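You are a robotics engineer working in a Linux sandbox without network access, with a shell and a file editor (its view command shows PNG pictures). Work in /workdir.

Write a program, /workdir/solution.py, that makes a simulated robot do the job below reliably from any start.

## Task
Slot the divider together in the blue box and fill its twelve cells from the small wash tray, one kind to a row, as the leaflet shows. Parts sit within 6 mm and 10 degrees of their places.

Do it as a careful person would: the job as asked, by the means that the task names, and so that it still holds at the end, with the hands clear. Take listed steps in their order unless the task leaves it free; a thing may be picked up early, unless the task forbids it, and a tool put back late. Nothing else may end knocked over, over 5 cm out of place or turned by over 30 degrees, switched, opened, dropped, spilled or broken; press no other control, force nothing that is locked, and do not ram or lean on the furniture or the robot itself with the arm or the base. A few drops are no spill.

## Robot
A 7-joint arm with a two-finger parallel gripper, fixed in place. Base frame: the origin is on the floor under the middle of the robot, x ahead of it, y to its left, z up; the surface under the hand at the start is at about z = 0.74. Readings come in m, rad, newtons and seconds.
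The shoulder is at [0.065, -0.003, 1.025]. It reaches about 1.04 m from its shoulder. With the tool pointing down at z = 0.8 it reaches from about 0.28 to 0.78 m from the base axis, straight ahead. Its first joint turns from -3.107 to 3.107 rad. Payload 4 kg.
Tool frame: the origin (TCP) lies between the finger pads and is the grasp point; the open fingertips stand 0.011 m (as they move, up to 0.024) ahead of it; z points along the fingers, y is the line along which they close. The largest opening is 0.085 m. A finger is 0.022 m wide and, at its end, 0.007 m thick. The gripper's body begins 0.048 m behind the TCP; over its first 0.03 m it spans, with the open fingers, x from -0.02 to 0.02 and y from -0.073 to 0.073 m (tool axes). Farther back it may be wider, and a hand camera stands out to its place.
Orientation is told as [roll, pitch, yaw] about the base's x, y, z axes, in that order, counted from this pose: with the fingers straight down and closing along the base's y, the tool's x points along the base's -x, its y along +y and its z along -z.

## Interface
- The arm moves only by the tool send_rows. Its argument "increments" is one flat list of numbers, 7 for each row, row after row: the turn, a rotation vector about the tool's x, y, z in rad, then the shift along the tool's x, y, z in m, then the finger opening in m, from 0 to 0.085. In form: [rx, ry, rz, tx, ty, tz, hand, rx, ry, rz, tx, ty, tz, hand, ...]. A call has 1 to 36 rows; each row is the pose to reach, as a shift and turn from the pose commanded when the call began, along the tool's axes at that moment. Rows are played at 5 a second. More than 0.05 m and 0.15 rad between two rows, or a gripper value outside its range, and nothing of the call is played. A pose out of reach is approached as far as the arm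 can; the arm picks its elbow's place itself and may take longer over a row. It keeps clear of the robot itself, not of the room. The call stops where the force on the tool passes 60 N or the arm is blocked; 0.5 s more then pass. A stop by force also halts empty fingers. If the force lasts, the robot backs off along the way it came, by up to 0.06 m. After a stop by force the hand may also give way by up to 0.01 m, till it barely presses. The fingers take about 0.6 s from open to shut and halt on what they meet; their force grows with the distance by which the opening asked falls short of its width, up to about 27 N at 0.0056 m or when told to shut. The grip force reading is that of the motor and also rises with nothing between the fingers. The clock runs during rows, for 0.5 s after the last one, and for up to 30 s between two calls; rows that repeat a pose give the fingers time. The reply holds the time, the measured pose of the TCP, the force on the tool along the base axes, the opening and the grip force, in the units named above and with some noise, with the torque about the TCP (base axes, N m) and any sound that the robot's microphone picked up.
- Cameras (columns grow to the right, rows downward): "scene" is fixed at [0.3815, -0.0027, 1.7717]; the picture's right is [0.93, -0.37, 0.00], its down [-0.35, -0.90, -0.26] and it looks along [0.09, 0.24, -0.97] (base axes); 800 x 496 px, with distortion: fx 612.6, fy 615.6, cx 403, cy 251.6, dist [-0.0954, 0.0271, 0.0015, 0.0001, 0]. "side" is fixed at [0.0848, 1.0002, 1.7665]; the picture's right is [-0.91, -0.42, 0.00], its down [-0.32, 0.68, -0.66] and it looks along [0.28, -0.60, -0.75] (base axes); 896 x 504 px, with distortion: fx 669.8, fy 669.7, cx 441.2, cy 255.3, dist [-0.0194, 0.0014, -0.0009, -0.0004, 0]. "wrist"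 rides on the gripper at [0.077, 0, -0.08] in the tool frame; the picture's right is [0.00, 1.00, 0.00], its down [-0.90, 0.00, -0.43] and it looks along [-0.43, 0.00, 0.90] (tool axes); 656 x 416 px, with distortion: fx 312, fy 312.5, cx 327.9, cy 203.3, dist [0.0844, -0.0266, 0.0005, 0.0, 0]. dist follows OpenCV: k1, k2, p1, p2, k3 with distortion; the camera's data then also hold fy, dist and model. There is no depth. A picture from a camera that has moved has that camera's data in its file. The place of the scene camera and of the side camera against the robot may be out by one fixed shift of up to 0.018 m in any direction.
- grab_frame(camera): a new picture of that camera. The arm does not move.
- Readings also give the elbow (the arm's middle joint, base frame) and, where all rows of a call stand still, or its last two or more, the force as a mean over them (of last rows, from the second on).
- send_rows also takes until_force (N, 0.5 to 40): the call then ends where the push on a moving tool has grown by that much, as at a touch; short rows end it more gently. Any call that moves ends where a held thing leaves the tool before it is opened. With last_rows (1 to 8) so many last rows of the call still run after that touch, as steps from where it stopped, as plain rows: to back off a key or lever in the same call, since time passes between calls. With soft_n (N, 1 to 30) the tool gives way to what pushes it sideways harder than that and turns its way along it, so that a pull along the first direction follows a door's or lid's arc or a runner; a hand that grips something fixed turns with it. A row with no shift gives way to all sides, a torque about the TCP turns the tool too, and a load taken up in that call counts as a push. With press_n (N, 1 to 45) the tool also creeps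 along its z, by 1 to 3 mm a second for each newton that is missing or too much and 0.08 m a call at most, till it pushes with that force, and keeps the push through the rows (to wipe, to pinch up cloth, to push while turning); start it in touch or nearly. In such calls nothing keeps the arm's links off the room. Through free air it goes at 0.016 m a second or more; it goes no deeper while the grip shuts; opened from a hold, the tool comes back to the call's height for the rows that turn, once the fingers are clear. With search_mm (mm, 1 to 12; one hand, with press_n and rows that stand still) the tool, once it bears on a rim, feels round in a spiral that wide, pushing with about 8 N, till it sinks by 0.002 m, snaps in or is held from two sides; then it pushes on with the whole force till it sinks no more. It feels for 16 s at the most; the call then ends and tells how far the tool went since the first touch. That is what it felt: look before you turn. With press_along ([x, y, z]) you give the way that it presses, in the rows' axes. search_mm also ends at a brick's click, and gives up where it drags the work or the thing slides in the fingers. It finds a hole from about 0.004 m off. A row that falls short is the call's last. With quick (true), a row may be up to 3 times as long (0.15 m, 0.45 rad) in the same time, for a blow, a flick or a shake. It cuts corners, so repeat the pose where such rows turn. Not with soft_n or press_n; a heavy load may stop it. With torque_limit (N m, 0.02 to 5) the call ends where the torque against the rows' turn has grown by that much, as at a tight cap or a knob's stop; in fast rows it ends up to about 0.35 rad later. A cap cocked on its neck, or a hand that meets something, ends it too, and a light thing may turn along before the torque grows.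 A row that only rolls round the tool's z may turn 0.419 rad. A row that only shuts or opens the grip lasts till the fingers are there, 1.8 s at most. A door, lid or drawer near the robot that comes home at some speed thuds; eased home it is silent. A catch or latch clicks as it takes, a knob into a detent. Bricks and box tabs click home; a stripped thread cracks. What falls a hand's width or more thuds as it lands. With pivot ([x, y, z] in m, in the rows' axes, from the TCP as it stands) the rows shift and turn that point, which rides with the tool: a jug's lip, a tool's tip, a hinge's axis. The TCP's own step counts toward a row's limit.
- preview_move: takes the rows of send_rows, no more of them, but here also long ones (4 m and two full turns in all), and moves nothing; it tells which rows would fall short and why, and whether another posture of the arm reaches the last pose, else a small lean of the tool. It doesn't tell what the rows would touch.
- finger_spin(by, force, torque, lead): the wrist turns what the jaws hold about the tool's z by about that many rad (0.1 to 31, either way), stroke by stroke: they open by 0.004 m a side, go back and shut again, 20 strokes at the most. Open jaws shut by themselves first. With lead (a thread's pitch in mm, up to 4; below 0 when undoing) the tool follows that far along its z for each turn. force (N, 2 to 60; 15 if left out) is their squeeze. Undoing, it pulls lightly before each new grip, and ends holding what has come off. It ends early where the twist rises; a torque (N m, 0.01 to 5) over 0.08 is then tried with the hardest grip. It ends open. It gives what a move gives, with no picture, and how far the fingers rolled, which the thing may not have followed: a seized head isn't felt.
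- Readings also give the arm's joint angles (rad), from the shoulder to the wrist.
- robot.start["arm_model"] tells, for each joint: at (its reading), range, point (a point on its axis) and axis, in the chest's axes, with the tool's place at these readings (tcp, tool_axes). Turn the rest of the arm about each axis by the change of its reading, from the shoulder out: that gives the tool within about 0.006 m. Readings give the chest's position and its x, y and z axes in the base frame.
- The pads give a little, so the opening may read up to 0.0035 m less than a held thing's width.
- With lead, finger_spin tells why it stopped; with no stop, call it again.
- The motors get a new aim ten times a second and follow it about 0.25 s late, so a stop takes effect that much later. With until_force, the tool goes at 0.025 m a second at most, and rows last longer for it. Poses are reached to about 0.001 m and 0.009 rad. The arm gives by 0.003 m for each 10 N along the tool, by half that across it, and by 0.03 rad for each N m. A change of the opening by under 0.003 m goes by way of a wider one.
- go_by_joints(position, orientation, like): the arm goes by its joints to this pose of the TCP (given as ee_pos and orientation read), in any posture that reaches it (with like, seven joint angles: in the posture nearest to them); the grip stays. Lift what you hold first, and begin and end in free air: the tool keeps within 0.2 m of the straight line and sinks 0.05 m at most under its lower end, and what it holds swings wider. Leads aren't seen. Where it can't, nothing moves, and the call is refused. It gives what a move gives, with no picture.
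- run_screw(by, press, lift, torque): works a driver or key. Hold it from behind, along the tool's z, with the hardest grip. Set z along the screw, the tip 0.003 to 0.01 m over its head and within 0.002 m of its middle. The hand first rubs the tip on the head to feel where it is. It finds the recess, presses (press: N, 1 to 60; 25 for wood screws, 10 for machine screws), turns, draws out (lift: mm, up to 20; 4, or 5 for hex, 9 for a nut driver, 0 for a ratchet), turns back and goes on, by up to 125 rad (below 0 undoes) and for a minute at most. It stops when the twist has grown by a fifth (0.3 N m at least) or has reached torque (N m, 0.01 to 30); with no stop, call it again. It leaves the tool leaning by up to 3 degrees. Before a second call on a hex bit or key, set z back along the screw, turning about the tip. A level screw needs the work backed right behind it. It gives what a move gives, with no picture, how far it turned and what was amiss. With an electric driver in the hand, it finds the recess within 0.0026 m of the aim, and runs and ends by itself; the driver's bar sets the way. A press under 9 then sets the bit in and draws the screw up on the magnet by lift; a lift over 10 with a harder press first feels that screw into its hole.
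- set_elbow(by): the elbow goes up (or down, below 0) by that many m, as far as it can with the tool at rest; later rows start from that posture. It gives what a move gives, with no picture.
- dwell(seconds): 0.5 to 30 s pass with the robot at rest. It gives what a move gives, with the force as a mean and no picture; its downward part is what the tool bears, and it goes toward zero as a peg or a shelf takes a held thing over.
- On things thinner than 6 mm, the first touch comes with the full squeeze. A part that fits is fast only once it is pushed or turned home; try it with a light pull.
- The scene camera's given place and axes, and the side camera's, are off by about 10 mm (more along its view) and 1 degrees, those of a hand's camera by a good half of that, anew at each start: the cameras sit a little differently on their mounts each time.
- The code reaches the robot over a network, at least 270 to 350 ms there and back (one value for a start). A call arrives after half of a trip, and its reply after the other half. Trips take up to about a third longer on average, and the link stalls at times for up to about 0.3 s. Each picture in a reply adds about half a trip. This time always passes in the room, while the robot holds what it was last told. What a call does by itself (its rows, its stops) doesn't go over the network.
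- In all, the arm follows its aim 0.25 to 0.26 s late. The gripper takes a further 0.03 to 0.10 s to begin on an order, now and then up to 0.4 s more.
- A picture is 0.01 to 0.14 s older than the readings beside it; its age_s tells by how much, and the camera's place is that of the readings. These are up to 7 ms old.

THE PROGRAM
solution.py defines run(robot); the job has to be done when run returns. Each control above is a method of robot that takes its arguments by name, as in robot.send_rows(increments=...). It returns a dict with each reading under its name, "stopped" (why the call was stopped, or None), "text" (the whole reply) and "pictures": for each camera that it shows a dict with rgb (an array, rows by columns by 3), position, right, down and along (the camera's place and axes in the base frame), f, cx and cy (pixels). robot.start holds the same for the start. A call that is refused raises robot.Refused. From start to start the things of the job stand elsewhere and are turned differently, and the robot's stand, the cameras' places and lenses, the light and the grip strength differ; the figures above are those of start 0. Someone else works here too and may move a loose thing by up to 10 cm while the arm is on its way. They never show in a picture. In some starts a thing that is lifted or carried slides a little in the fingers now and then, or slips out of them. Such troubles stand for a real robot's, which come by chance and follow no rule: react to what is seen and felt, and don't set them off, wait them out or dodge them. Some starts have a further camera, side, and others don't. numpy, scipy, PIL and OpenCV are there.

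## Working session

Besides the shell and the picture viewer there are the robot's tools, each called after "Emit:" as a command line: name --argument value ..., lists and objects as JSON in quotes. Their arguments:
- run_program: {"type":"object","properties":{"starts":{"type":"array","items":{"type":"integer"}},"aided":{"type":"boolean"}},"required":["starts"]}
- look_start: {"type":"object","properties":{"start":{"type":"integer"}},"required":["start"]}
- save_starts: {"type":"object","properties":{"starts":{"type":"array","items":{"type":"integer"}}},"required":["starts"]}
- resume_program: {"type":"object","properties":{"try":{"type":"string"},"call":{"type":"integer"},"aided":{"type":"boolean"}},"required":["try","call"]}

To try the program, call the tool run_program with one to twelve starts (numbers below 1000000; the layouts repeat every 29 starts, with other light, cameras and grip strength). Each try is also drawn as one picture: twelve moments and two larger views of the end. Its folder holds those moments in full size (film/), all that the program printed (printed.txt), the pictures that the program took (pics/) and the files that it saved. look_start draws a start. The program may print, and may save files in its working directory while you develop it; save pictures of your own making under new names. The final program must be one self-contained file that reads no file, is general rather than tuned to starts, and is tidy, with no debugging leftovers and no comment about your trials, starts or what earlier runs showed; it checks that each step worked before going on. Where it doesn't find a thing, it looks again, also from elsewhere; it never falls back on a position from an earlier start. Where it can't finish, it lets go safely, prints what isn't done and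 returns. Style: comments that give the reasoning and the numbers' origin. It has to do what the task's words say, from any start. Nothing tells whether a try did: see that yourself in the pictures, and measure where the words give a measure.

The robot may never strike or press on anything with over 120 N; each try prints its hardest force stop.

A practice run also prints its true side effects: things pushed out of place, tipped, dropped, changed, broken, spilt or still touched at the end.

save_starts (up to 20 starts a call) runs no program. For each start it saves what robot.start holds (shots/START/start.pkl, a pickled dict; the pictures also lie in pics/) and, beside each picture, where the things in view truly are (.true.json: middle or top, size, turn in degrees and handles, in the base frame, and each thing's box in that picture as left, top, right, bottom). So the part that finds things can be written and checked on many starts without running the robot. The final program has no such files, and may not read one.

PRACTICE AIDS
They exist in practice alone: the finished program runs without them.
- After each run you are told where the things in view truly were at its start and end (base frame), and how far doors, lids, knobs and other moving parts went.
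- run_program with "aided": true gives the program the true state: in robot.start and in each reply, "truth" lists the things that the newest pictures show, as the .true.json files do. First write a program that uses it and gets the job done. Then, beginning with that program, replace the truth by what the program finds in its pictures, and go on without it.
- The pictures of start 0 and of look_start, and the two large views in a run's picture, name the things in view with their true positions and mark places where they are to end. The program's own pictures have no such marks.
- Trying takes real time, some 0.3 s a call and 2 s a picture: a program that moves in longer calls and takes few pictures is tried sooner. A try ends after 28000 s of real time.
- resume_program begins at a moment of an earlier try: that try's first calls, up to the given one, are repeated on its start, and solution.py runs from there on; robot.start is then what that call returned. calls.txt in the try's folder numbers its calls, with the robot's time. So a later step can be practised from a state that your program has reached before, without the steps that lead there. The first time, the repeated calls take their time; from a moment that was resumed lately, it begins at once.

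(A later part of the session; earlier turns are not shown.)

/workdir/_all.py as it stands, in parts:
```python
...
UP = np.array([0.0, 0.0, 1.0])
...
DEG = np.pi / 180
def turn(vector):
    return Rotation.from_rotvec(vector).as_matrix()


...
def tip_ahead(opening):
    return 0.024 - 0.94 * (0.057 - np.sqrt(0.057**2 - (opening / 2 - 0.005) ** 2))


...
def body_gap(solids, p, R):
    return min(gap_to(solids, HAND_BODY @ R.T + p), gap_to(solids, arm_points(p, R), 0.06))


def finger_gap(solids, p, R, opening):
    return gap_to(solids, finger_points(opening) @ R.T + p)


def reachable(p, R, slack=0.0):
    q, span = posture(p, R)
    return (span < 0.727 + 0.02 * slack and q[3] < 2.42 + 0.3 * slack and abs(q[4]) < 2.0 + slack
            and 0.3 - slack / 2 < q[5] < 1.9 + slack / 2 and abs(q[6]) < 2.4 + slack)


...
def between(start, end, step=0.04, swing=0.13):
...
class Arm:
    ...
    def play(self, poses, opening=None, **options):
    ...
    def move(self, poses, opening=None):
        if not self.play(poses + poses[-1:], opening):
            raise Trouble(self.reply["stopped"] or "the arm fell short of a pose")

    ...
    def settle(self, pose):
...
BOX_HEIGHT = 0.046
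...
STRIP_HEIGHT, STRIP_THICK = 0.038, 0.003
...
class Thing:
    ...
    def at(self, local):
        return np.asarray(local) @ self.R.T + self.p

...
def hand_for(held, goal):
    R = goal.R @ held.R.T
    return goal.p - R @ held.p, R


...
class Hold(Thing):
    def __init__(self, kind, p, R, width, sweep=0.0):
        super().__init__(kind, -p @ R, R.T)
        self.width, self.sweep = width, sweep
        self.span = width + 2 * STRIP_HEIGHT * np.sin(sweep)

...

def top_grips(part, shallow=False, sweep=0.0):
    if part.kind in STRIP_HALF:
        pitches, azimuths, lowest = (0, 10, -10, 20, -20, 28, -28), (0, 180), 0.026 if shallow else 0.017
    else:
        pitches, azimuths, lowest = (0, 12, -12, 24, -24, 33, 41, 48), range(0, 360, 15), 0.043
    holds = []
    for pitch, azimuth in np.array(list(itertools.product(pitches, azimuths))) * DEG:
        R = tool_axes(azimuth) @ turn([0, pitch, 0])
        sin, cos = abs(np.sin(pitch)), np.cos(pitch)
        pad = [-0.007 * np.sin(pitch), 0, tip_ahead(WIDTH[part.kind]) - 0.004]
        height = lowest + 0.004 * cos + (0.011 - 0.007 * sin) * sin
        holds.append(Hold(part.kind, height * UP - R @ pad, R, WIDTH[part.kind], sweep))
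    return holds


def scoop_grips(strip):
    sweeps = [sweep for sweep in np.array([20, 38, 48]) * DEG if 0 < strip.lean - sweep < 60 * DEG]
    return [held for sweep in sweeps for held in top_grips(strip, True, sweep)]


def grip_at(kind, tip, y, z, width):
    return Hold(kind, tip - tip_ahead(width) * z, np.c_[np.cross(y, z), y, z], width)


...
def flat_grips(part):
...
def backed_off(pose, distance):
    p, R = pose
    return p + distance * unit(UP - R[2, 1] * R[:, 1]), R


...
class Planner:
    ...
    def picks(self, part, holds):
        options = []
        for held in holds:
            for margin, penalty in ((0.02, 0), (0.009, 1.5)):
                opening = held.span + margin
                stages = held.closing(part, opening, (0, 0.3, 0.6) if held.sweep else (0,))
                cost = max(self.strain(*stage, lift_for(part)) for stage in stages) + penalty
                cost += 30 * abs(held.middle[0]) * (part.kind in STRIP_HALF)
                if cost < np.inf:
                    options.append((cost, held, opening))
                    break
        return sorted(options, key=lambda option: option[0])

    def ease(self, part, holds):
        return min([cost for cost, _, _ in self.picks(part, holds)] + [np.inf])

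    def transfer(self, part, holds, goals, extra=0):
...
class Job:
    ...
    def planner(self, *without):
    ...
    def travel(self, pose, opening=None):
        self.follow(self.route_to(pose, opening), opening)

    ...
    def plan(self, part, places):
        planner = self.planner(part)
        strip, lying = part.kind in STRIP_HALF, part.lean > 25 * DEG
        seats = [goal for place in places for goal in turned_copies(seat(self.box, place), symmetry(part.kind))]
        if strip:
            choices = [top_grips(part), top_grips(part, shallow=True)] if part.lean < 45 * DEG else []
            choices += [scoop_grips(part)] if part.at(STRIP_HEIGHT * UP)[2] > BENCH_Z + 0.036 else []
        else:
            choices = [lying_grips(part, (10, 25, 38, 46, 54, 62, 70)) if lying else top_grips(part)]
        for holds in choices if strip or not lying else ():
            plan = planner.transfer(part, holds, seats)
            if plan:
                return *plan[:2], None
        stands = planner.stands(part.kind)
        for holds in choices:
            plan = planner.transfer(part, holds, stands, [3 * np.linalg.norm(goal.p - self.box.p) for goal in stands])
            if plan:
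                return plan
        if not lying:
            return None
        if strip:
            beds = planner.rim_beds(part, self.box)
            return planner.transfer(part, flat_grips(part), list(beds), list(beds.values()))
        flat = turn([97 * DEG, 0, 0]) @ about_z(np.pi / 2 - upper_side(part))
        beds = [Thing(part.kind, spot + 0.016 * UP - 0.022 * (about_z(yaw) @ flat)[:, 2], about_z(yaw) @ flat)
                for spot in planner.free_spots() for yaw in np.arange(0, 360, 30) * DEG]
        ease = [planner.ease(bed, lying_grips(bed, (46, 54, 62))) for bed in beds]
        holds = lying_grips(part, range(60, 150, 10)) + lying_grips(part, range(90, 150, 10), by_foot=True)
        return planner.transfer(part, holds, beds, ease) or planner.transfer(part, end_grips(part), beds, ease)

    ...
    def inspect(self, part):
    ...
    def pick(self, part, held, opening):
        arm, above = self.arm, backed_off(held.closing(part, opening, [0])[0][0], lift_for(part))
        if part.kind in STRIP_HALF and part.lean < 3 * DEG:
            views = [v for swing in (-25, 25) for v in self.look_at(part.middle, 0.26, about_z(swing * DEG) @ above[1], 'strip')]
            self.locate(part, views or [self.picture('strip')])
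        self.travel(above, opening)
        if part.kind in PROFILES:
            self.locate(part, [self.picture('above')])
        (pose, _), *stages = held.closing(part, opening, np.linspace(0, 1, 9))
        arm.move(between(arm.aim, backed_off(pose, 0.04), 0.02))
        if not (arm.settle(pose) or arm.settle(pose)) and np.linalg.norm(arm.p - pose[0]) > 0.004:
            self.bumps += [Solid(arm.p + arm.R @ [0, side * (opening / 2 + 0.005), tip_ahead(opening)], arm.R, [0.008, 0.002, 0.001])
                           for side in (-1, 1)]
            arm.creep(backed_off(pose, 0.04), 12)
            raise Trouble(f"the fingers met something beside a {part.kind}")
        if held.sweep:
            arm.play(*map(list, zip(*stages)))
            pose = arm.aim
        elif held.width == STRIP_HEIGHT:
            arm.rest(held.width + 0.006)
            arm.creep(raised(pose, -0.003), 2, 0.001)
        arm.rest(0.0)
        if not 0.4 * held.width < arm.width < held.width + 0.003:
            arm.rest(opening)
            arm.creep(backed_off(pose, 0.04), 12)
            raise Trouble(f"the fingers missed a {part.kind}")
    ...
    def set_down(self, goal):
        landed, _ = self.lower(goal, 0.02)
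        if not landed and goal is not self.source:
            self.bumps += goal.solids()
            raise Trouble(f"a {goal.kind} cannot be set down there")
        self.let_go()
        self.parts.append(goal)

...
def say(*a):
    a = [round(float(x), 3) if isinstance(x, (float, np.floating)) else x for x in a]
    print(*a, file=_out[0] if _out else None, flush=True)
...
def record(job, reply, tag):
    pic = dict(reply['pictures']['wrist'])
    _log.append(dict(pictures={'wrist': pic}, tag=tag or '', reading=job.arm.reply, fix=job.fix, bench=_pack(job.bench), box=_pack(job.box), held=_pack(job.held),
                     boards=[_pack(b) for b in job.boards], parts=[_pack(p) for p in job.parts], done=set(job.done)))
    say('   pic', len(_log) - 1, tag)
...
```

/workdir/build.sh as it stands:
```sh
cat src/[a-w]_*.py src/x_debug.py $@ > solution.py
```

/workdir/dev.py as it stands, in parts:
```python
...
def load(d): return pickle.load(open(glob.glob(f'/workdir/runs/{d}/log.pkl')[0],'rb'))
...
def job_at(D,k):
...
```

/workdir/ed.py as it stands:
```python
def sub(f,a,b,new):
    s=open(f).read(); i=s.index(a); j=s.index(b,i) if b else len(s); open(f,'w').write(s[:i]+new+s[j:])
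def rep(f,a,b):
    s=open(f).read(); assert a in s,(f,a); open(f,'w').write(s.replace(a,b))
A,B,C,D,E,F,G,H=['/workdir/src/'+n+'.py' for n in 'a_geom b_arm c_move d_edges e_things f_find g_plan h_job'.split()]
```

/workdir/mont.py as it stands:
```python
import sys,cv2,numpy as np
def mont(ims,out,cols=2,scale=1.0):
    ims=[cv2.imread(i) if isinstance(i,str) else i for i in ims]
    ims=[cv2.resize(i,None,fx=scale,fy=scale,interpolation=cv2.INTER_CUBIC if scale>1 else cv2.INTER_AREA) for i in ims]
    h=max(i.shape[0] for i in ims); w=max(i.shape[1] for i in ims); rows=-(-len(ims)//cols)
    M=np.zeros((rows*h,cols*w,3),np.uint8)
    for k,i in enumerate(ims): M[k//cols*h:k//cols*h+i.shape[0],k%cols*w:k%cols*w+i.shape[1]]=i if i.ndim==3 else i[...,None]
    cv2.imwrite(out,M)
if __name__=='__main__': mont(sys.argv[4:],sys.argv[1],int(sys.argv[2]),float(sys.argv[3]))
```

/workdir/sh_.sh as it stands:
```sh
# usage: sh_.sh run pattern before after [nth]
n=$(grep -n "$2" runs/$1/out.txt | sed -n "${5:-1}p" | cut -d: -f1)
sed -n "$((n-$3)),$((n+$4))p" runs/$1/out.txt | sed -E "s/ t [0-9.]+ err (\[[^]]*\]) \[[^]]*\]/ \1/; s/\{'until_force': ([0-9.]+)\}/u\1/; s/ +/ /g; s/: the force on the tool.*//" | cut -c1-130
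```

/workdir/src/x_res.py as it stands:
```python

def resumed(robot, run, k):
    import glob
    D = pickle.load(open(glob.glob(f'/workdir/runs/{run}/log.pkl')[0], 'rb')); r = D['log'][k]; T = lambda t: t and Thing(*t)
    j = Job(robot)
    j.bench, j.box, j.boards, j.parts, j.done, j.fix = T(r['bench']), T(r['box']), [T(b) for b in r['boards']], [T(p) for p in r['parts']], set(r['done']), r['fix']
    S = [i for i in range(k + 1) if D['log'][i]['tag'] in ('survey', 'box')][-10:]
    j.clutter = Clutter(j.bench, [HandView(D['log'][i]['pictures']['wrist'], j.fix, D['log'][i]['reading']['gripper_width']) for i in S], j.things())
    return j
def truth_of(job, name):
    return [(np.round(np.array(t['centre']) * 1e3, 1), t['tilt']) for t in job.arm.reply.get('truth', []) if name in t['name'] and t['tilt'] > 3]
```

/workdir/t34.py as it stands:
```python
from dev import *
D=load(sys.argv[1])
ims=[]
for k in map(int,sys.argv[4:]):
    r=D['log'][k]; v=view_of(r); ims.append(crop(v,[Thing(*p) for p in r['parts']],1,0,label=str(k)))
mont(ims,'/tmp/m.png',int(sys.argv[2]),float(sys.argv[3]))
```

View /tmp/m.png

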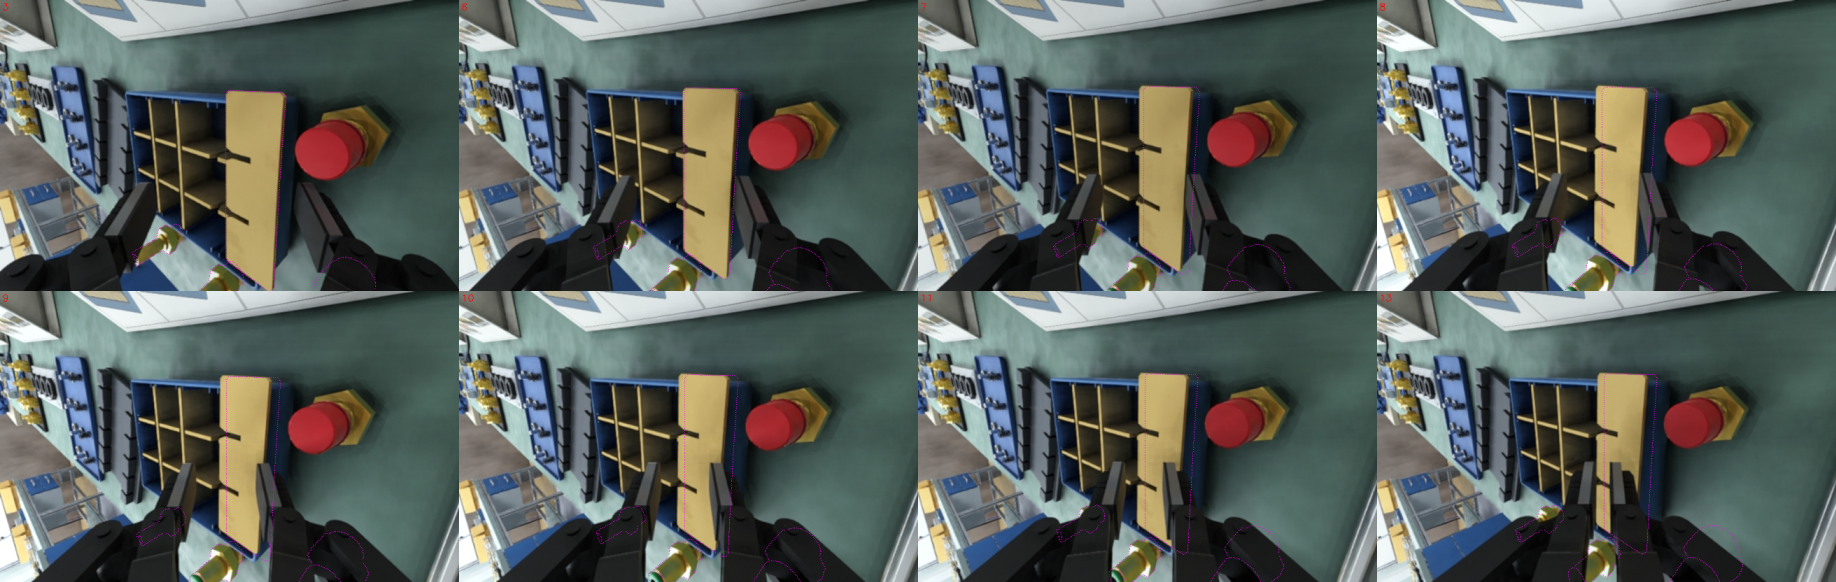

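```bash
cd /workdir && cat > /tmp/p.py <<'EOF'
from ed import *
sub(G,'        self.span = width','def top_grips','''        self.span = width + STRIP_HEIGHT * np.sin(sweep)

    def closing(self, part, share=0.0):
        tipped = Thing(part.kind, part.p, part.R @ turn([-np.sign(part.R[2, 1]) * self.sweep, 0, 0]))
        p, R = hand_for(self, tipped)
        gap = self.span + share * (self.width - self.span)
        aside = np.sign(R[:, 1] @ part.R[:, 2]) * (gap - self.width) / 2
        return (p + R @ [0, aside, tip_ahead(self.width) - tip_ahead(gap)], R), gap


''')
rep(G,'def top_grips(part, shallow=False, sweep=0.0):','def top_grips(part, lowest=0.017, sweep=0.0):')
rep(G,'pitches, azimuths, lowest = (0, 10, -10, 20, -20, 28, -28), (0, 180), 0.026 if shallow else 0.017','pitches, azimuths = (0, 10, -10, 20, -20, 28, -28), (0, 180)')
sub(G,'def scoop_grips','def grip_at','''SWEEPS = [45, 55]
def scoop_grips(strip):
    return [held for sweep in SWEEPS for held in top_grips(strip, -0.0045, sweep * DEG)]


''')
rep(G,'stages = held.closing(part, opening, (0, 0.3, 0.6) if held.sweep else (0,))','stages = [(held.closing(part)[0], opening)] + [held.closing(part, share) for share in (0.3, 0.6, 0.9) if held.sweep]')
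rep(H,'top_grips(part, shallow=True)','top_grips(part, 0.026)')
rep(H,'held.closing(part, opening, [0])[0][0]','held.closing(part)[0]')
rep(H,'(pose, _), *stages = held.closing(part, opening, np.linspace(0, 1, 9))','pose, _ = held.closing(part)')
rep(H,'''            arm.play(*map(list, zip(*stages)))
''','''            poses, gaps = zip(*(held.closing(part, share) for share in np.repeat(np.linspace(0, 1, 8), 2)))
            arm.play([pose, *poses[:-1]], gaps)
''')
EOF
python /tmp/p.py 2>&1 || PYTHONPATH=. python /tmp/p.py
cat > /tmp/e1.py <<'EOF'
def _run(robot):
    job = resumed(robot, '016_start16', 68); arm = job.arm
    part = [p for p in job.parts if p.kind == 'short strip'][0]
    job.inspect(part)
    y, z = np.sign(part.R[2, 1]) * UP, job.box.R[:, 0]
    bed = Thing(part.kind, job.box.at([0.016, 0.009, BOX_HEIGHT + STRIP_THICK / 2]), np.c_[np.cross(y, z), y, z])
    held, opening, goal = job.planner(part).transfer(part, flat_grips(part), [bed])
    job.pick(part, held, opening); job.set_down(goal); part = goal
    job.inspect(part)
    for sweep in (66, 60, 54, 48, 42):
        SWEEPS[:] = [sweep]
        _, held, opening = job.planner(part).picks(part, scoop_grips(part))[0]
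        say('sweep', held.sweep / DEG, opening)
        pose, _ = held.closing(part)
        job.travel(backed_off(pose, .04), opening); arm.settle(pose)
        for share in np.linspace(0, 1, 8):
            p, o = held.closing(part, share)
            arm.play([p] * 2, o); r = robot.grab_frame(camera='wrist'); arm.reply['truth'] = r['truth']; record(job, r, 'x'); say(truth_of(job, 'short'), r.get('finger_force'))
            if arm.width > o + .004: break
        if arm.width < .006: break
        arm.play([pose] * 3, opening); arm.move(between(arm.aim, backed_off(pose, .04)))
EOF
sh build.sh src/x_res.py /tmp/e1.py
```

```text
(no output)
```

Emit:
resume_program --try "016_start16" --call 251 --aided true

```text
start 16: the program crashed; ended at 558 s after 31 calls; force stops 0; side effects: none; picture: runs/018_start16/film.png
truly, at the start (base frame, m): blue divider box middle [0.488, 0.473, 0.763], turned 138.0 degrees; long divider strip middle [0.368, 0.627, 0.771], turned -63.0 degrees; long divider strip middle [0.335, 0.609, 0.771], turned -63.0 degrees; short divider strip middle [0.301, 0.592, 0.771], turned -63.0 degrees; short divider strip middle [0.267, 0.574, 0.771], turned -63.0 degrees; short divider strip middle [0.233, 0.557, 0.771], turned -63.0 degrees; brass hose tail middle [0.819, 0.234, 0.77], turned 73.0 degrees; brass hose tail middle [0.512, 0.307, 0.77], turned -16.0 degrees; brass hose tail middle [0.7, 0.228, 0.776], turned 141.0 degrees; brass hose tail middle [0.347, 0.431, 0.77], turned 112.0 degrees; red capped nipple middle [0.877, 0.306, 0.769], turned -72.0 degrees; red capped nipple middle [0.75, 0.164, 0.769], turned -151.0 degrees; red capped nipple middle [0.549, 0.347, 0.769], turned 53.0 degrees;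 red capped nipple middle [0.73, 0.101, 0.769], turned -48.0 degrees; green collared coupling middle [0.525, 0.136, 0.768], turned -26.0 degrees; green collared coupling middle [0.662, 0.062, 0.768], turned -96.0 degrees
truly, at the end (base frame, m): blue divider box middle [0.488, 0.473, 0.763], turned 138.0 degrees; long divider strip middle [0.502, 0.489, 0.765], turned -42.0 degrees; long divider strip middle [0.474, 0.458, 0.765], turned -42.0 degrees; short divider strip middle [0.519, 0.455, 0.786], turned -132.0 degrees; short divider strip middle [0.457, 0.501, 0.765], turned -132.0 degrees; short divider strip middle [0.488, 0.474, 0.765], turned -132.0 degrees; brass hose tail middle [0.819, 0.234, 0.77], turned 73.0 degrees; brass hose tail middle [0.512, 0.307, 0.77], turned -16.0 degrees; brass hose tail middle [0.7, 0.228, 0.776], turned 141.0 degrees; brass hose tail middle [0.347, 0.431, 0.77], turned 112.0 degrees; red capped nipple middle [0.877, 0.306, 0.769], turned -72.0 degrees; red capped nipple middle [0.75, 0.164, 0.769], turned -151.0 degrees; red capped nipple middle [0.608, 0.426, 0.769], turned 64.0 degrees; red capped nipple middle [0.73, 0.101, 0.769], turned -48.0 degrees; green collared coupling middle [0.525, 0.136, 0.768], turned -26.0 degrees; green collared coupling middle [0.662, 0.062, 0.768], turned -96.0 degrees
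Traceback (most recent call last):
  File "solution.py", line 1658, in run
    try: _run(robot)
         ~~~~^^^^^^^
  File "solution.py", line 1685, in _run
    _, held, opening = job.planner(part).picks(part, scoop_grips(part))[0]
                       ~~~~~~~~~~~~~~~~~~~~~~~~~~~~~~~~~~~~~~~~~~~~~~~~^^^
IndexError: list index out of range
```

```bash
cd /workdir && cat > lg.sh <<'EOF'
grep -v "pic " runs/$1/out.txt | sed -E "s/ t [0-9.]+ err (\[[^]]*\]) \[[^]]*\]/ \1/; s/\{'until_force': ([0-9.]+)\}/u\1/; s/ +/ /g; s/: the force on the tool.*//" | cut -c1-130
EOF
sh lg.sh 018_start16 | tail -n +20
```

```text
 play 14 u3 [ 0.63 -0.42 7.07] z 0.808 F [-0.1 0.3 0. ] w 0.038 stopped in row 13
 play 4 [-0.7 -0.6 -0.2] z 0.807 F [ 0.7 0.7 -0.1] w 0.047 
 play 5 u12 [-0.7 0. 0.1] z 0.828 F [-0.9 -0.3 -0.5] w 0.047 
 play 3 [-0.4 -0.2 0.6] z 0.848 F [-0.7 0.4 -0.2] w 0.047 
 play 18 [-0.01 -0.31 0.88] z 0.88 F [ 0.6 -0.4 0.5] w 0.047 
 play 15 [0.55 0.39 0.68] z 0.88 F [-0.3 -0.4 0.2] w 0.047 
 play 15 [-0.2 -0.14 0.98] z 0.88 F [-0.6 -0.5 0. ] w 0.047 
 inspect [0.5 0.47 0.79] 89.137 0.906 1.364 T[-0.1 0.4 1.7] -0.0 tilt 90
CRASH Traceback (most recent call last):
 File "solution.py", line 1658, in run
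 try: _run(robot)
 ~~~~^^^^^^^
 File "solution.py", line 1685, in _run
 _, held, opening = job.planner(part).picks(part, scoop_grips(part))[0]
 ~~~~~~~~~~~~~~~~~~~~~~~~~~~~~~~~~~~~~~~~~~~~~~~~^^^
IndexError: list index out of range

cpu 1.798
```

```bash
cd /workdir && cat > t50.py <<'EOF'
from dev import *
D=load('016_start16'); j=job_at(D,68); j.bumps=[]
part=[p for p in j.parts if p.kind=='short strip'][0]; P=j.planner(part)
for x in (0.008,0.012,0.016,0.02):
  y, z = np.sign(part.R[2, 1]) * UP, j.box.R[:, 0]
  bed = Thing(part.kind, j.box.at([x, 0.009, BOX_HEIGHT + STRIP_THICK / 2]), np.c_[np.cross(y, z), y, z])
  for sw in (66,55,45,35):
    SWEEPS[:]=[sw]
    for held in scoop_grips(bed)[:2]:
        st=[(held.closing(bed)[0],held.span+.009)]+[held.closing(bed,s) for s in (.3,.6,.9)]
        print(x,sw,reachable(*st[0][0]),np.array([[body_gap(P.everything,*p),finger_gap(P.solids,*p,o)] for p,o in st]).ravel()*1e3, P.ease(bed,scoop_grips(bed)))
EOF
python t50.py
```

```text
0.008 66 False [35.28 -0.5  36.74 -0.5  37.66 -0.5  37.32 -0.5 ] inf
0.008 66 True [35.28 -0.5  36.74 -0.5  37.66 -0.5  37.32 -0.5 ] inf
0.008 55 False [23.16 -0.5  24.32 -0.5  24.22 -0.5  24.65 -0.5 ] inf
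0.008 55 True [23.16 -0.5  24.32 -0.5  24.22 -0.5  24.65 -0.5 ] inf
0.008 45 False [13.62 -0.5  13.47 -0.5  14.25 -0.5  14.24 -0.5 ] inf
0.008 45 True [13.62 -0.5  13.47 -0.5  14.25 -0.5  14.24 -0.5 ] inf
0.008 35 False [ 4.43 -0.5   5.63 -0.92  7.06 -0.5   5.26 -0.5 ] inf
0.008 35 True [ 4.43 -0.5   5.63 -0.92  7.06 -0.5   5.26 -0.5 ] inf
0.012 66 False [34.11 -0.5  36.71 -0.5  38.96 -0.5  39.15 -0.5 ] inf
0.012 66 True [34.11 -0.5  36.71 -0.5  38.96 -0.5  39.15 -0.5 ] inf
0.012 55 False [25.38 -0.5  26.35 -0.5  26.74 -0.5  26.57 -0.5 ] inf
0.012 55 True [25.38 -0.5  26.35 -0.5  26.74 -0.5  26.57 -0.5 ] inf
0.012 45 False [16.42 -0.5  16.58 -0.5  16.59 -0.5  17.3  -0.5 ] inf
0.012 45 True [16.42 -0.5  16.58 -0.5  16.59 -0.5  17.3  -0.5 ] inf
0.012 35 False [ 8.1  -0.52  8.05 -0.5   9.09 -0.67  9.21 -0.5 ] inf
0.012 35 True [ 8.1  -0.52  8.05 -0.5   9.09 -0.67  9.21 -0.5 ] inf
0.016 66 False [33.26 -0.5  35.55 -0.5  38.17 -0.5  40.   -0.5 ] inf
0.016 66 True [33.26 -0.5  35.55 -0.5  38.17 -0.5  40.   -0.5 ] inf
0.016 55 False [28.01 -0.66 28.41 -0.5  29.22 -0.5  28.91 -0.5 ] inf
0.016 55 True [28.01 -0.66 28.41 -0.5  29.22 -0.5  28.91 -0.5 ] inf
0.016 45 False [18.68 -0.5  19.99 -1.25 19.47 -0.5  19.5  -0.5 ] inf
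0.016 45 True [18.68 -0.5  19.99 -1.25 19.47 -0.5  19.5  -0.5 ] inf
0.016 35 False [10.7  -0.5  11.39 -0.5  11.55 -0.5  12.43 -0.5 ] inf
0.016 35 True [10.7  -0.5  11.39 -0.5  11.55 -0.5  12.43 -0.5 ] inf
0.02 66 False [32.74 -0.5  34.71 -0.5  37.01 -0.5  39.58 -0.5 ] inf
0.02 66 True [32.74 -0.5  34.71 -0.5  37.01 -0.5  39.58 -0.5 ] inf
0.02 55 False [29.41 -0.5  29.74 -0.5  30.41 -0.5  31.59 -0.5 ] inf
0.02 55 True [29.41 -0.5  29.74 -0.5  30.41 -0.5  31.59 -0.5 ] inf
0.02 45 False [21.45 -0.5  22.16 -0.5  22.7  -0.5  22.22 -0.5 ] inf
0.02 45 True [21.45 -0.5  22.16 -0.5  22.7  -0.5  22.22 -0.5 ] inf
0.02 35 False [10.03 -0.5  11.51 -1.41 13.49 -0.5  14.91 -0.5 ] inf
0.02 35 True [10.03 -0.5  11.51 -1.41 13.49 -0.5  14.91 -0.5 ] inf
```

```bash
cd /workdir && sed -i 's/0.009, BOX_HEIGHT/0.0, BOX_HEIGHT/' t50.py /tmp/e1.py && python t50.py | grep True; sh build.sh src/x_res.py /tmp/e1.py
```

```text
0.008 66 True [27.93  2.97 31.34  2.85 34.97  2.85 37.32  2.85] 4.63095536277101
0.008 55 True [21.67  4.16 23.38  2.77 24.22  2.77 24.65  2.77] 7.060651448993591
0.008 45 True [13.62 -0.22 13.47  0.1  14.25  2.65 14.24  2.65] inf
0.008 35 True [ 4.43 -0.5   5.63 -0.92  7.06 -0.5   5.26  1.6 ] inf
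0.012 66 True [26.57  4.74 29.71  2.99 33.08  2.99 36.61  2.99] 4.636518645618524
0.012 55 True [20.89  3.34 22.26  4.79 24.27  4.79 26.57  4.79] 7.562225322138367
0.012 45 True [16.42  3.78 16.58  0.1  16.59  5.64 17.3   6.41] inf
0.012 35 True [ 5.19 -0.52  8.02 -0.5   9.09 -0.67  9.21  1.42] inf
0.016 66 True [25.57  5.96 28.39  5.67 31.47  5.67 34.74  5.67] 4.587360491930941
0.016 55 True [20.6  -0.66 21.58  6.82 23.04  6.82 24.94  6.82] inf
0.016 45 True [18.68  3.9  19.99 -1.25 19.47  5.8  19.5   8.26] inf
0.016 35 True [ 3.85  1.52  6.79 -0.5   9.72 -0.5  12.43 -0.4 ] inf
0.02 66 True [24.98  4.72 27.43  8.5  30.18  8.5  33.15  8.5 ] 5.901067586929676
0.02 55 True [20.43  1.53 20.85  8.5  21.71  8.5  23.25  8.5 ] 9.021721946935706
0.02 45 True [18.86 -0.1  20.34  2.25 20.41  3.83 20.48  8.5 ] inf
0.02 35 True [ 3.5   5.52  6.38 -1.41  9.19 -0.5  11.96  2.01] inf
```

Emit:
resume_program --try "016_start16" --call 251 --aided true

```text
start 16: the program crashed; ended at 556 s after 29 calls; force stops 0; side effects: none; picture: runs/019_start16/film.png
truly, at the start (base frame, m): blue divider box middle [0.488, 0.473, 0.763], turned 138.0 degrees; long divider strip middle [0.368, 0.627, 0.771], turned -63.0 degrees; long divider strip middle [0.335, 0.609, 0.771], turned -63.0 degrees; short divider strip middle [0.301, 0.592, 0.771], turned -63.0 degrees; short divider strip middle [0.267, 0.574, 0.771], turned -63.0 degrees; short divider strip middle [0.233, 0.557, 0.771], turned -63.0 degrees; brass hose tail middle [0.819, 0.234, 0.77], turned 73.0 degrees; brass hose tail middle [0.512, 0.307, 0.77], turned -16.0 degrees; brass hose tail middle [0.7, 0.228, 0.776], turned 141.0 degrees; brass hose tail middle [0.347, 0.431, 0.77],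 turned 112.0 degrees; red capped nipple middle [0.877, 0.306, 0.769], turned -72.0 degrees; red capped nipple middle [0.75, 0.164, 0.769], turned -151.0 degrees; red capped nipple middle [0.549, 0.347, 0.769], turned 53.0 degrees; red capped nipple middle [0.73, 0.101, 0.769], turned -48.0 degrees; green collared coupling middle [0.525, 0.136, 0.768], turned -26.0 degrees; green collared coupling middle [0.662, 0.062, 0.768], turned -96.0 degrees
truly, at the end (base frame, m): blue divider box middle [0.488, 0.473, 0.763], turned 138.0 degrees; long divider strip middle [0.502, 0.489, 0.765], turned -42.0 degrees; long divider strip middle [0.474, 0.458, 0.765], turned -42.0 degrees; short divider strip middle [0.513, 0.451, 0.783], turned -132.0 degrees; short divider strip middle [0.457, 0.501, 0.765], turned -132.0 degrees; short divider strip middle [0.488, 0.474, 0.765], turned -132.0 degrees; brass hose tail middle [0.819, 0.234, 0.77], turned 73.0 degrees; brass hose tail middle [0.512, 0.307, 0.77], turned -16.0 degrees; brass hose tail middle [0.7, 0.228, 0.776], turned 141.0 degrees; brass hose tail middle [0.347, 0.431, 0.77], turned 112.0 degrees; red capped nipple middle [0.877, 0.306, 0.769], turned -72.0 degrees; red capped nipple middle [0.75, 0.164, 0.769], turned -151.0 degrees; red capped nipple middle [0.608, 0.426, 0.769], turned 64.0 degrees; red capped nipple middle [0.73, 0.101, 0.769], turned -48.0 degrees; green collared coupling middle [0.525, 0.136, 0.768], turned -26.0 degrees; green collared coupling middle [0.662, 0.062, 0.768], turned -96.0 degrees
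Traceback (most recent call last):
  File "solution.py", line 1658, in run
    try: _run(robot)
         ~~~~^^^^^^^
  File "solution.py", line 1685, in _run
    _, held, opening = job.planner(part).picks(part, scoop_grips(part))[0]
                       ~~~~~~~~~~~~~~~~~~~~~~~~~~~~~~~~~~~~~~~~~~~~~~~~^^^
IndexError: list index out of range
```

```bash
cd /workdir && sh lg.sh 019_start16 | tail -n +26
```

```text
CRASH Traceback (most recent call last):
 File "solution.py", line 1658, in run
 try: _run(robot)
 ~~~~^^^^^^^
 File "solution.py", line 1685, in _run
 _, held, opening = job.planner(part).picks(part, scoop_grips(part))[0]
 ~~~~~~~~~~~~~~~~~~~~~~~~~~~~~~~~~~~~~~~~~~~~~~~~^^^
IndexError: list index out of range

cpu 2.079
```

```bash
cd /workdir && sh lg.sh 019_start16 | grep -B8 inspect | tail -9; python t34.py 019_start16 3 .9 3 4 5
```

```text
 play 1 u4.0 [-0.57 0.28 0.46] z 0.827 F [ 0. -0.2 0.3] w 0.038 
 play 14 u3 [ 0.63 -0.22 6.56] z 0.806 F [0. 0.5 0.6] w 0.038 stopped in row 13
 play 4 [0.1 0.1 0. ] z 0.806 F [ 0.5 -0.4 0.4] w 0.046 
 play 5 u12 [-0.6 -0.5 0.5] z 0.827 F [-0.9 0.3 -0.7] w 0.046 
 play 3 [-0.8 0.2 0.8] z 0.847 F [-0.4 -0.6 0.7] w 0.046 
 play 16 [-0.66 0.26 0.48] z 0.88 F [ 0. -0.2 -0.3] w 0.046 
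 play 15 [ 0.19 -0.54 0.68] z 0.88 F [-0.5 0.3 -0.2] w 0.046 
 play 15 [-0.56 -0.87 -0.22] z 0.879 F [ 0.3 -0.6 -0.6] w 0.046 
 inspect [0.51 0.45 0.77] 0.0 0.919 1.244 T[-0.3 -0.3 1.6] 0.1 tilt 0
```

View /tmp/m.png

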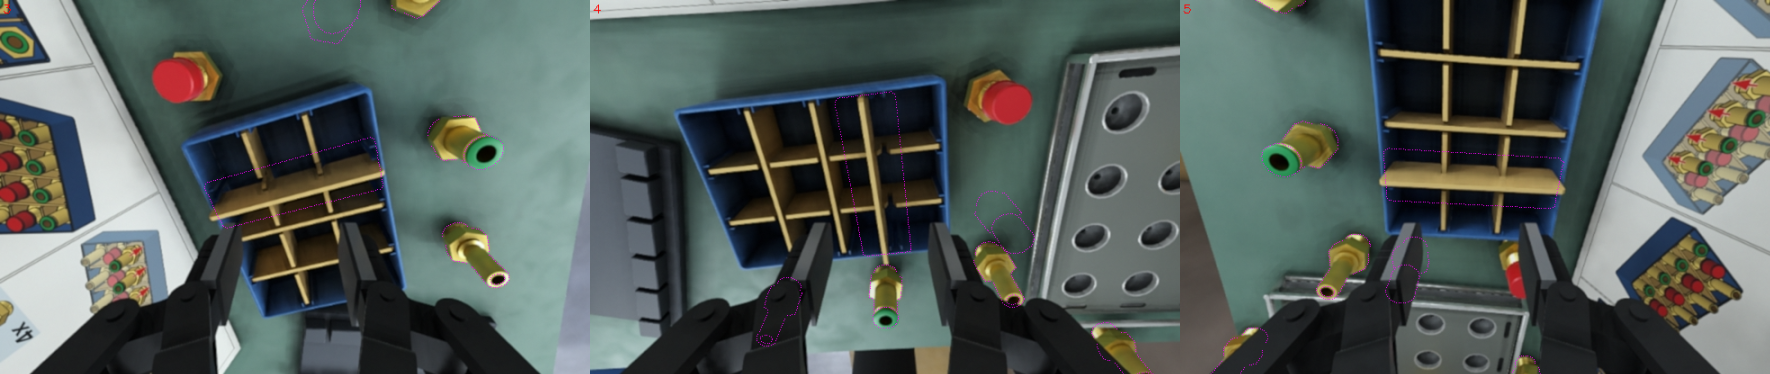

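```bash
cd /workdir && sed -i 's/0.016, 0.0, BOX_HEIGHT/0.010, 0.004, BOX_HEIGHT/' /tmp/e1.py; sh build.sh src/x_res.py /tmp/e1.py
```

```text
(no output)
```

Emit:
resume_program --try "016_start16" --call 251 --aided true

```text
start 16: the program ran to its end; ended at 610 s after 75 calls; force stops 0; side effects: dv strip is still touched; picture: runs/020_start16/film.png
truly, at the start (base frame, m): blue divider box middle [0.488, 0.473, 0.763], turned 138.0 degrees; long divider strip middle [0.368, 0.627, 0.771], turned -63.0 degrees; long divider strip middle [0.335, 0.609, 0.771], turned -63.0 degrees; short divider strip middle [0.301, 0.592, 0.771], turned -63.0 degrees; short divider strip middle [0.267, 0.574, 0.771], turned -63.0 degrees; short divider strip middle [0.233, 0.557, 0.771], turned -63.0 degrees; brass hose tail middle [0.819, 0.234, 0.77], turned 73.0 degrees; brass hose tail middle [0.512, 0.307, 0.77], turned -16.0 degrees; brass hose tail middle [0.7, 0.228, 0.776], turned 141.0 degrees; brass hose tail middle [0.347, 0.431, 0.77], turned 112.0 degrees; red capped nipple middle [0.877, 0.306, 0.769], turned -72.0 degrees; red capped nipple middle [0.75, 0.164, 0.769], turned -151.0 degrees; red capped nipple middle [0.549, 0.347, 0.769], turned 53.0 degrees; red capped nipple middle [0.73, 0.101, 0.769], turned -48.0 degrees; green collared coupling middle [0.525, 0.136, 0.768], turned -26.0 degrees; green collared coupling middle [0.662, 0.062, 0.768], turned -96.0 degrees
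truly, at the end (base frame, m): blue divider box middle [0.488, 0.473, 0.763], turned 138.0 degrees; long divider strip middle [0.502, 0.489, 0.765], turned -42.0 degrees; long divider strip middle [0.474, 0.458, 0.765], turned -42.0 degrees; short divider strip middle [0.506, 0.463, 0.801], turned -133.0 degrees; short divider strip middle [0.457, 0.501, 0.765], turned -132.0 degrees; short divider strip middle [0.488, 0.473, 0.765], turned -132.0 degrees; brass hose tail middle [0.819, 0.234, 0.77], turned 73.0 degrees; brass hose tail middle [0.512, 0.307, 0.77], turned -16.0 degrees; brass hose tail middle [0.7, 0.228, 0.776], turned 141.0 degrees; brass hose tail middle [0.347, 0.431, 0.77], turned 112.0 degrees; red capped nipple middle [0.877, 0.306, 0.769], turned -72.0 degrees; red capped nipple middle [0.75, 0.164, 0.769], turned -151.0 degrees; red capped nipple middle [0.608, 0.426, 0.769], turned 64.0 degrees; red capped nipple middle [0.73, 0.101, 0.769], turned -48.0 degrees; green collared coupling middle [0.525, 0.136, 0.768], turned -26.0 degrees; green collared coupling middle [0.662, 0.062, 0.768], turned -96.0 degrees
```

```bash
cd /workdir && sh lg.sh 020_start16 | tail -n +25
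```

```text
 play 15 [-0.24 0.75 0.08] z 0.879 F [-0.6 -0.6 0.4] w 0.046 
 play 15 [-0.18 0.45 0.08] z 0.879 F [-0.1 0. 0.3] w 0.046 
 inspect [0.5 0.47 0.79] 89.383 0.943 1.364 T[-0.3 0.3 1.6] -0.4 tilt 90
sweep 66.0 0.058
 play 17 [0.03 0.22 0.26] z 0.834 F [-0.8 -0.6 0.2] w 0.058 
 play 9 u4.0 [-0.86 -0.68 0.78] z 0.798 F [-0.6 0.1 0.3] w 0.058 
 play 1 u4.0 [ 0.94 -0.38 0.68] z 0.798 F [ 0. -0.5 0.1] w 0.058 
 play 1 u4.0 [-0.86 0.52 -1.42] z 0.795 F [ 0.4 0.1 -0.3] w 0.058 
 play 2 [-0.66 0.42 -1.12] z 0.796 F [ 0.3 0. -0.1] w 0.038 
[(array([512., 456., 786.]), 90)] None
 play 2 [ 0.28 0.65 -0.89] z 0.797 F [ 0.3 1. -1.1] w 0.036 
[(array([510., 459., 788.]), 90)] None
 play 2 [-0.54 0.35 -1.66] z 0.798 F [ 0.4 -0.2 -0.1] w 0.036 
[(array([508., 460., 788.]), 90)] None
 play 3 [-1.16 0.92 -1.32] z 0.796 F [ 0. -0.3 0.8] w 0.058 
 play 3 [ 0.23 0.22 -0.44] z 0.833 F [-0.1 -0.5 0.3] w 0.058 
sweep 60.0 0.056
 play 2 [-0.06 0.59 -0.74] z 0.829 F [-0.1 -0.3 0. ] w 0.056 
 play 9 u4.0 [-1.22 1.22 -1.38] z 0.794 F [-0.3 0.5 0.4] w 0.056 
 play 1 u4.0 [ 1.28 -1.08 0.52] z 0.796 F [ 0.3 0.3 -0.3] w 0.056 
 play 1 u4.0 [-1.02 0.62 -0.98] z 0.794 F [-0.3 -0.2 0.3] w 0.056 
 play 2 [-0.72 0.32 -0.58] z 0.794 F [-0.1 -1.2 0.2] w 0.036 
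[(array([510., 458., 786.]), 90)] None
 play 2 [ 0.04 0.41 -0.04] z 0.797 F [ 1. 0.5 -0.7] w 0.034 
[(array([510., 459., 788.]), 88)] None
 play 2 [-0.36 0.78 -0.02] z 0.798 F [-0.6 0.4 -0.7] w 0.034 
[(array([509., 460., 789.]), 88)] None
 play 3 [ 0.88 1.22 -0.88] z 0.794 F [-0.3 0.1 -0.8] w 0.056 
 play 3 [ 0.24 1.69 -0.54] z 0.829 F [0.7 1.2 0.5] w 0.056 
sweep 54.0 0.043
 play 2 [ 0.09 1.32 -0.04] z 0.826 F [ 0.3 0.5 -0.2] w 0.043 
 play 8 u4.0 [0.51 0.14 1.97] z 0.795 F [ 1.8 -0.6 3.1] w 0.043 
 play 1 u4.0 [0.41 0.24 1.77] z 0.795 F [ 2.1 -2.3 6.1] w 0.043 
 play 1 u4.0 [-0.39 0.24 2.27] z 0.796 F [ 0.1 -1.5 2.1] w 0.043 stopped in row 1
 play 2 [-0.19 0.44 1.17] z 0.795 F [ 0.1 -1.8 3.7] w 0.034 
[(array([512., 459., 786.]), 90)] None
 play 2 [-1.32 1.31 -1.22] z 0.794 F [0.6 0. 0.6] w 0.029 
[(array([510., 459., 789.]), 82)] None
 play 2 [-0.41 1.05 -1.45] z 0.795 F [-0.7 0.1 0.3] w 0.025 
[(array([511., 459., 791.]), 73)] None
 play 2 [-0.57 0.76 -2.01] z 0.796 F [-0.6 -0.6 0.5] w 0.021 
[(array([510., 459., 794.]), 65)] None
 play 2 [-0.19 1.43 -1.5 ] z 0.798 F [ 0.3 0.9 -0.7] w 0.016 
[(array([510., 460., 796.]), 58)] None
 play 2 [ 0.22 1.67 -1.13] z 0.8 F [-0.3 -0.3 0.1] w 0.012 
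[(array([509., 461., 798.]), 51)] None
 play 2 [-0.34 1.18 -1.3 ] z 0.801 F [-0.7 0. 0.2] w 0.008 
[(array([507., 462., 799.]), 44)] None
 play 2 [ 0.63 0.95 -1.2 ] z 0.802 F [-0.3 0.1 0.3] w 0.004 
[(array([506., 463., 801.]), 38)] None
cpu 2.56
```

```bash
cd /workdir && grep -nE "==|inspect|DRAG|TROUBLE|SURVEY|plan pitch|try " runs/016_start9/out.txt | sed -n 12,75p | cut -c1-130; sh sh_.sh 016_start9 DRAG 0 8 1;  sh sh_.sh 016_start9 DRAG 0 8 3
```

```text
193:SURVEY done 2 parts {'green coupling': 4, 'red nipple': 4, 'hose tail': 4, 'short strip': 3} []
194:== short strip [0.47 0.14 0.79] 1
196:   pic 52 inspect
198:   pic 53 inspect
200:   pic 54 inspect
201:   inspect [0.47 0.14 0.79] 0.0 0.847 0.997 T[0.1 0.4 1.1] 0.3 tilt 1
202:   plan pitch 0 0.023 via None
234:== short strip [0.41 0.37 0.75] 0
235:   plan pitch 0 0.023 via None
251:TROUBLE a short strip slipped from the fingers
292:      try fit_fallen short strip [0.44 0.36 0.77] 88.775 [0.72 1.03]
293:      try fit_fallen short strip [0.41 0.36 0.77] 80.222 [0.36 0.93]
294:      try fit_fallen short strip [0.45 0.36 0.76] 5.232 [0.49 0.93]
295:SURVEY done 3 parts {'green coupling': 4, 'red nipple': 4, 'hose tail': 4, 'short strip': 2} [('short strip', 89), ('short str
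296:== short strip [0.44 0.36 0.77] 89
298:   pic 76 inspect
300:   pic 77 inspect
302:   pic 78 inspect
303:   inspect [0.4  0.37 0.77] 89.78 0.871 1.005 T[0.  0.9 1.7] -0.0 tilt 90
304:== short strip [0.45 0.36 0.76] 5
306:   pic 79 inspect
308:   pic 80 inspect
310:   pic 81 inspect
311:   inspect [0.45 0.36 0.78] 126.388 0.568 1.142 T[-9.7  2.2  0.2] 0.0 tilt 0
312:== short strip [0.45 0.36 0.78] 126
314:   pic 82 inspect
316:   pic 83 inspect
318:   pic 84 inspect
319:   inspect [0.45 0.36 0.78] 132.305 0.562 1.127 T[-7.8  1.7 -0.9] 1.2 tilt 0
320:   DRAG [-38.96  22.52   0.  ]
327:== short strip [0.4  0.37 0.77] 90
329:   pic 85 inspect
331:   pic 86 inspect
333:   pic 87 inspect
334:   inspect [0.4  0.37 0.77] 89.614 0.694 0.991 T[0.3 1.  1.6] -0.1 tilt 90
335:== short strip [0.47 0.4  0.78] 132
337:   pic 88 inspect
339:   pic 89 inspect
341:   pic 90 inspect
342:   inspect [0.45 0.37 0.75] 0.0 0.572 1.108 T[-0.1  0.3  1.3] 0.1 tilt 0
343:   plan pitch 0 0.023 via None
373:== short strip [0.4  0.37 0.77] 90
375:   pic 95 inspect
377:   pic 96 inspect
379:   pic 97 inspect
380:   inspect [0.4  0.37 0.77] 89.286 0.908 0.689 T[0.4 0.9 1.5] -0.0 tilt 90
381:   DRAG [25.   -0.01  0.  ]
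388:== short strip [0.4  0.34 0.77] 89
390:   pic 98 inspect
392:   pic 99 inspect
394:   pic 100 inspect
395:   inspect [0.4  0.36 0.77] 89.05 0.906 0.69 T[-0.5  0.1  1.9] 0.1 tilt 90
396:   DRAG [-43.46  11.66   0.  ]
403:== short strip [0.41 0.4  0.77] 89
405:   pic 101 inspect
407:   pic 102 inspect
409:   pic 103 inspect
410:   inspect [0.41 0.38 0.77] 88.996 0.908 0.743 T[0.3 0.8 1.8] 0.0 tilt 90
411:   DRAG [-24.15   6.48   0.  ]
418:== short strip [0.41 0.4  0.77] 89
420:   pic 104 inspect
422:   pic 105 inspect
424:   pic 106 inspect
425:   inspect [0.41 0.39 0.77] 89.427 0.947 0.841 T[-0.1  0.7  1. ] 0.1 tilt 90
 DRAG [-38.96 22.52 0. ]
 play 15 [-2.4 0.23 -0.26] z 0.875 F [-0.9 -0.2 0.4] w 0.0 
 play 15 u4.0 [-0.4 0.23 10.34] z 0.814 F [-0.1 0.2 0.3] w 0.0 stopped in row 15
 play 14 u3 [-0.6 0.03 26.44] z 0.814 F [ 0.3 -0.4 1. ] w 0.0 stopped in row 3
 play 1 [0.4 0.1 1.8] z 0.814 F [-1. -0.3 3.7] w 0.0 
 play 23 u10 [-1.1 -1.97 2.1 ] z 0.814 F [ 0.1 -1.2 4.4] w 0.0 
 play 5 [0.8 0.43 2. ] z 0.894 F [-0.7 0.2 -0.3] w 0.0 
== short strip [0.4 0.37 0.77] 90
 play 15 [-0.44 -0.11 -1.29] z 0.859 F [-0.4 -0.6 -0.1] w 0.0 
 DRAG [-43.46 11.66 0. ]
 play 15 [-0.44 -0. 0.01] z 0.874 F [-0.2 0.5 0.4] w 0.0 
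 play 15 u4.0 [-0.54 0.3 0.91] z 0.803 F [ 0.2 -0.3 -0.2] w 0.0 
 play 9 u3 [-0.24 0.4 6.71] z 0.793 F [0.5 0.2 0.6] w 0.0 stopped in row 8
 play 1 [0.1 0. 1.9] z 0.793 F [-1.2 0.2 3.9] w 0.0 
 play 23 u10 [ -3.45 -12.27 1.8 ] z 0.793 F [-0.7 -0.1 2.3] w 0.0 stopped in row 18
 play 5 [ 1.4 -0.4 -4.7] z 0.868 F [ 0.1 0.1 -0.7] w 0.0 
== short strip [0.41 0.4 0.77] 89
 play 15 [-0.85 -2.01 -2.27] z 0.858 F [0.4 0.1 0.6] w 0.0 
```

```bash
cd /workdir && python t34.py 016_start9 3 .9 79 80 81 95 101 104
```

```text
(no output)
```

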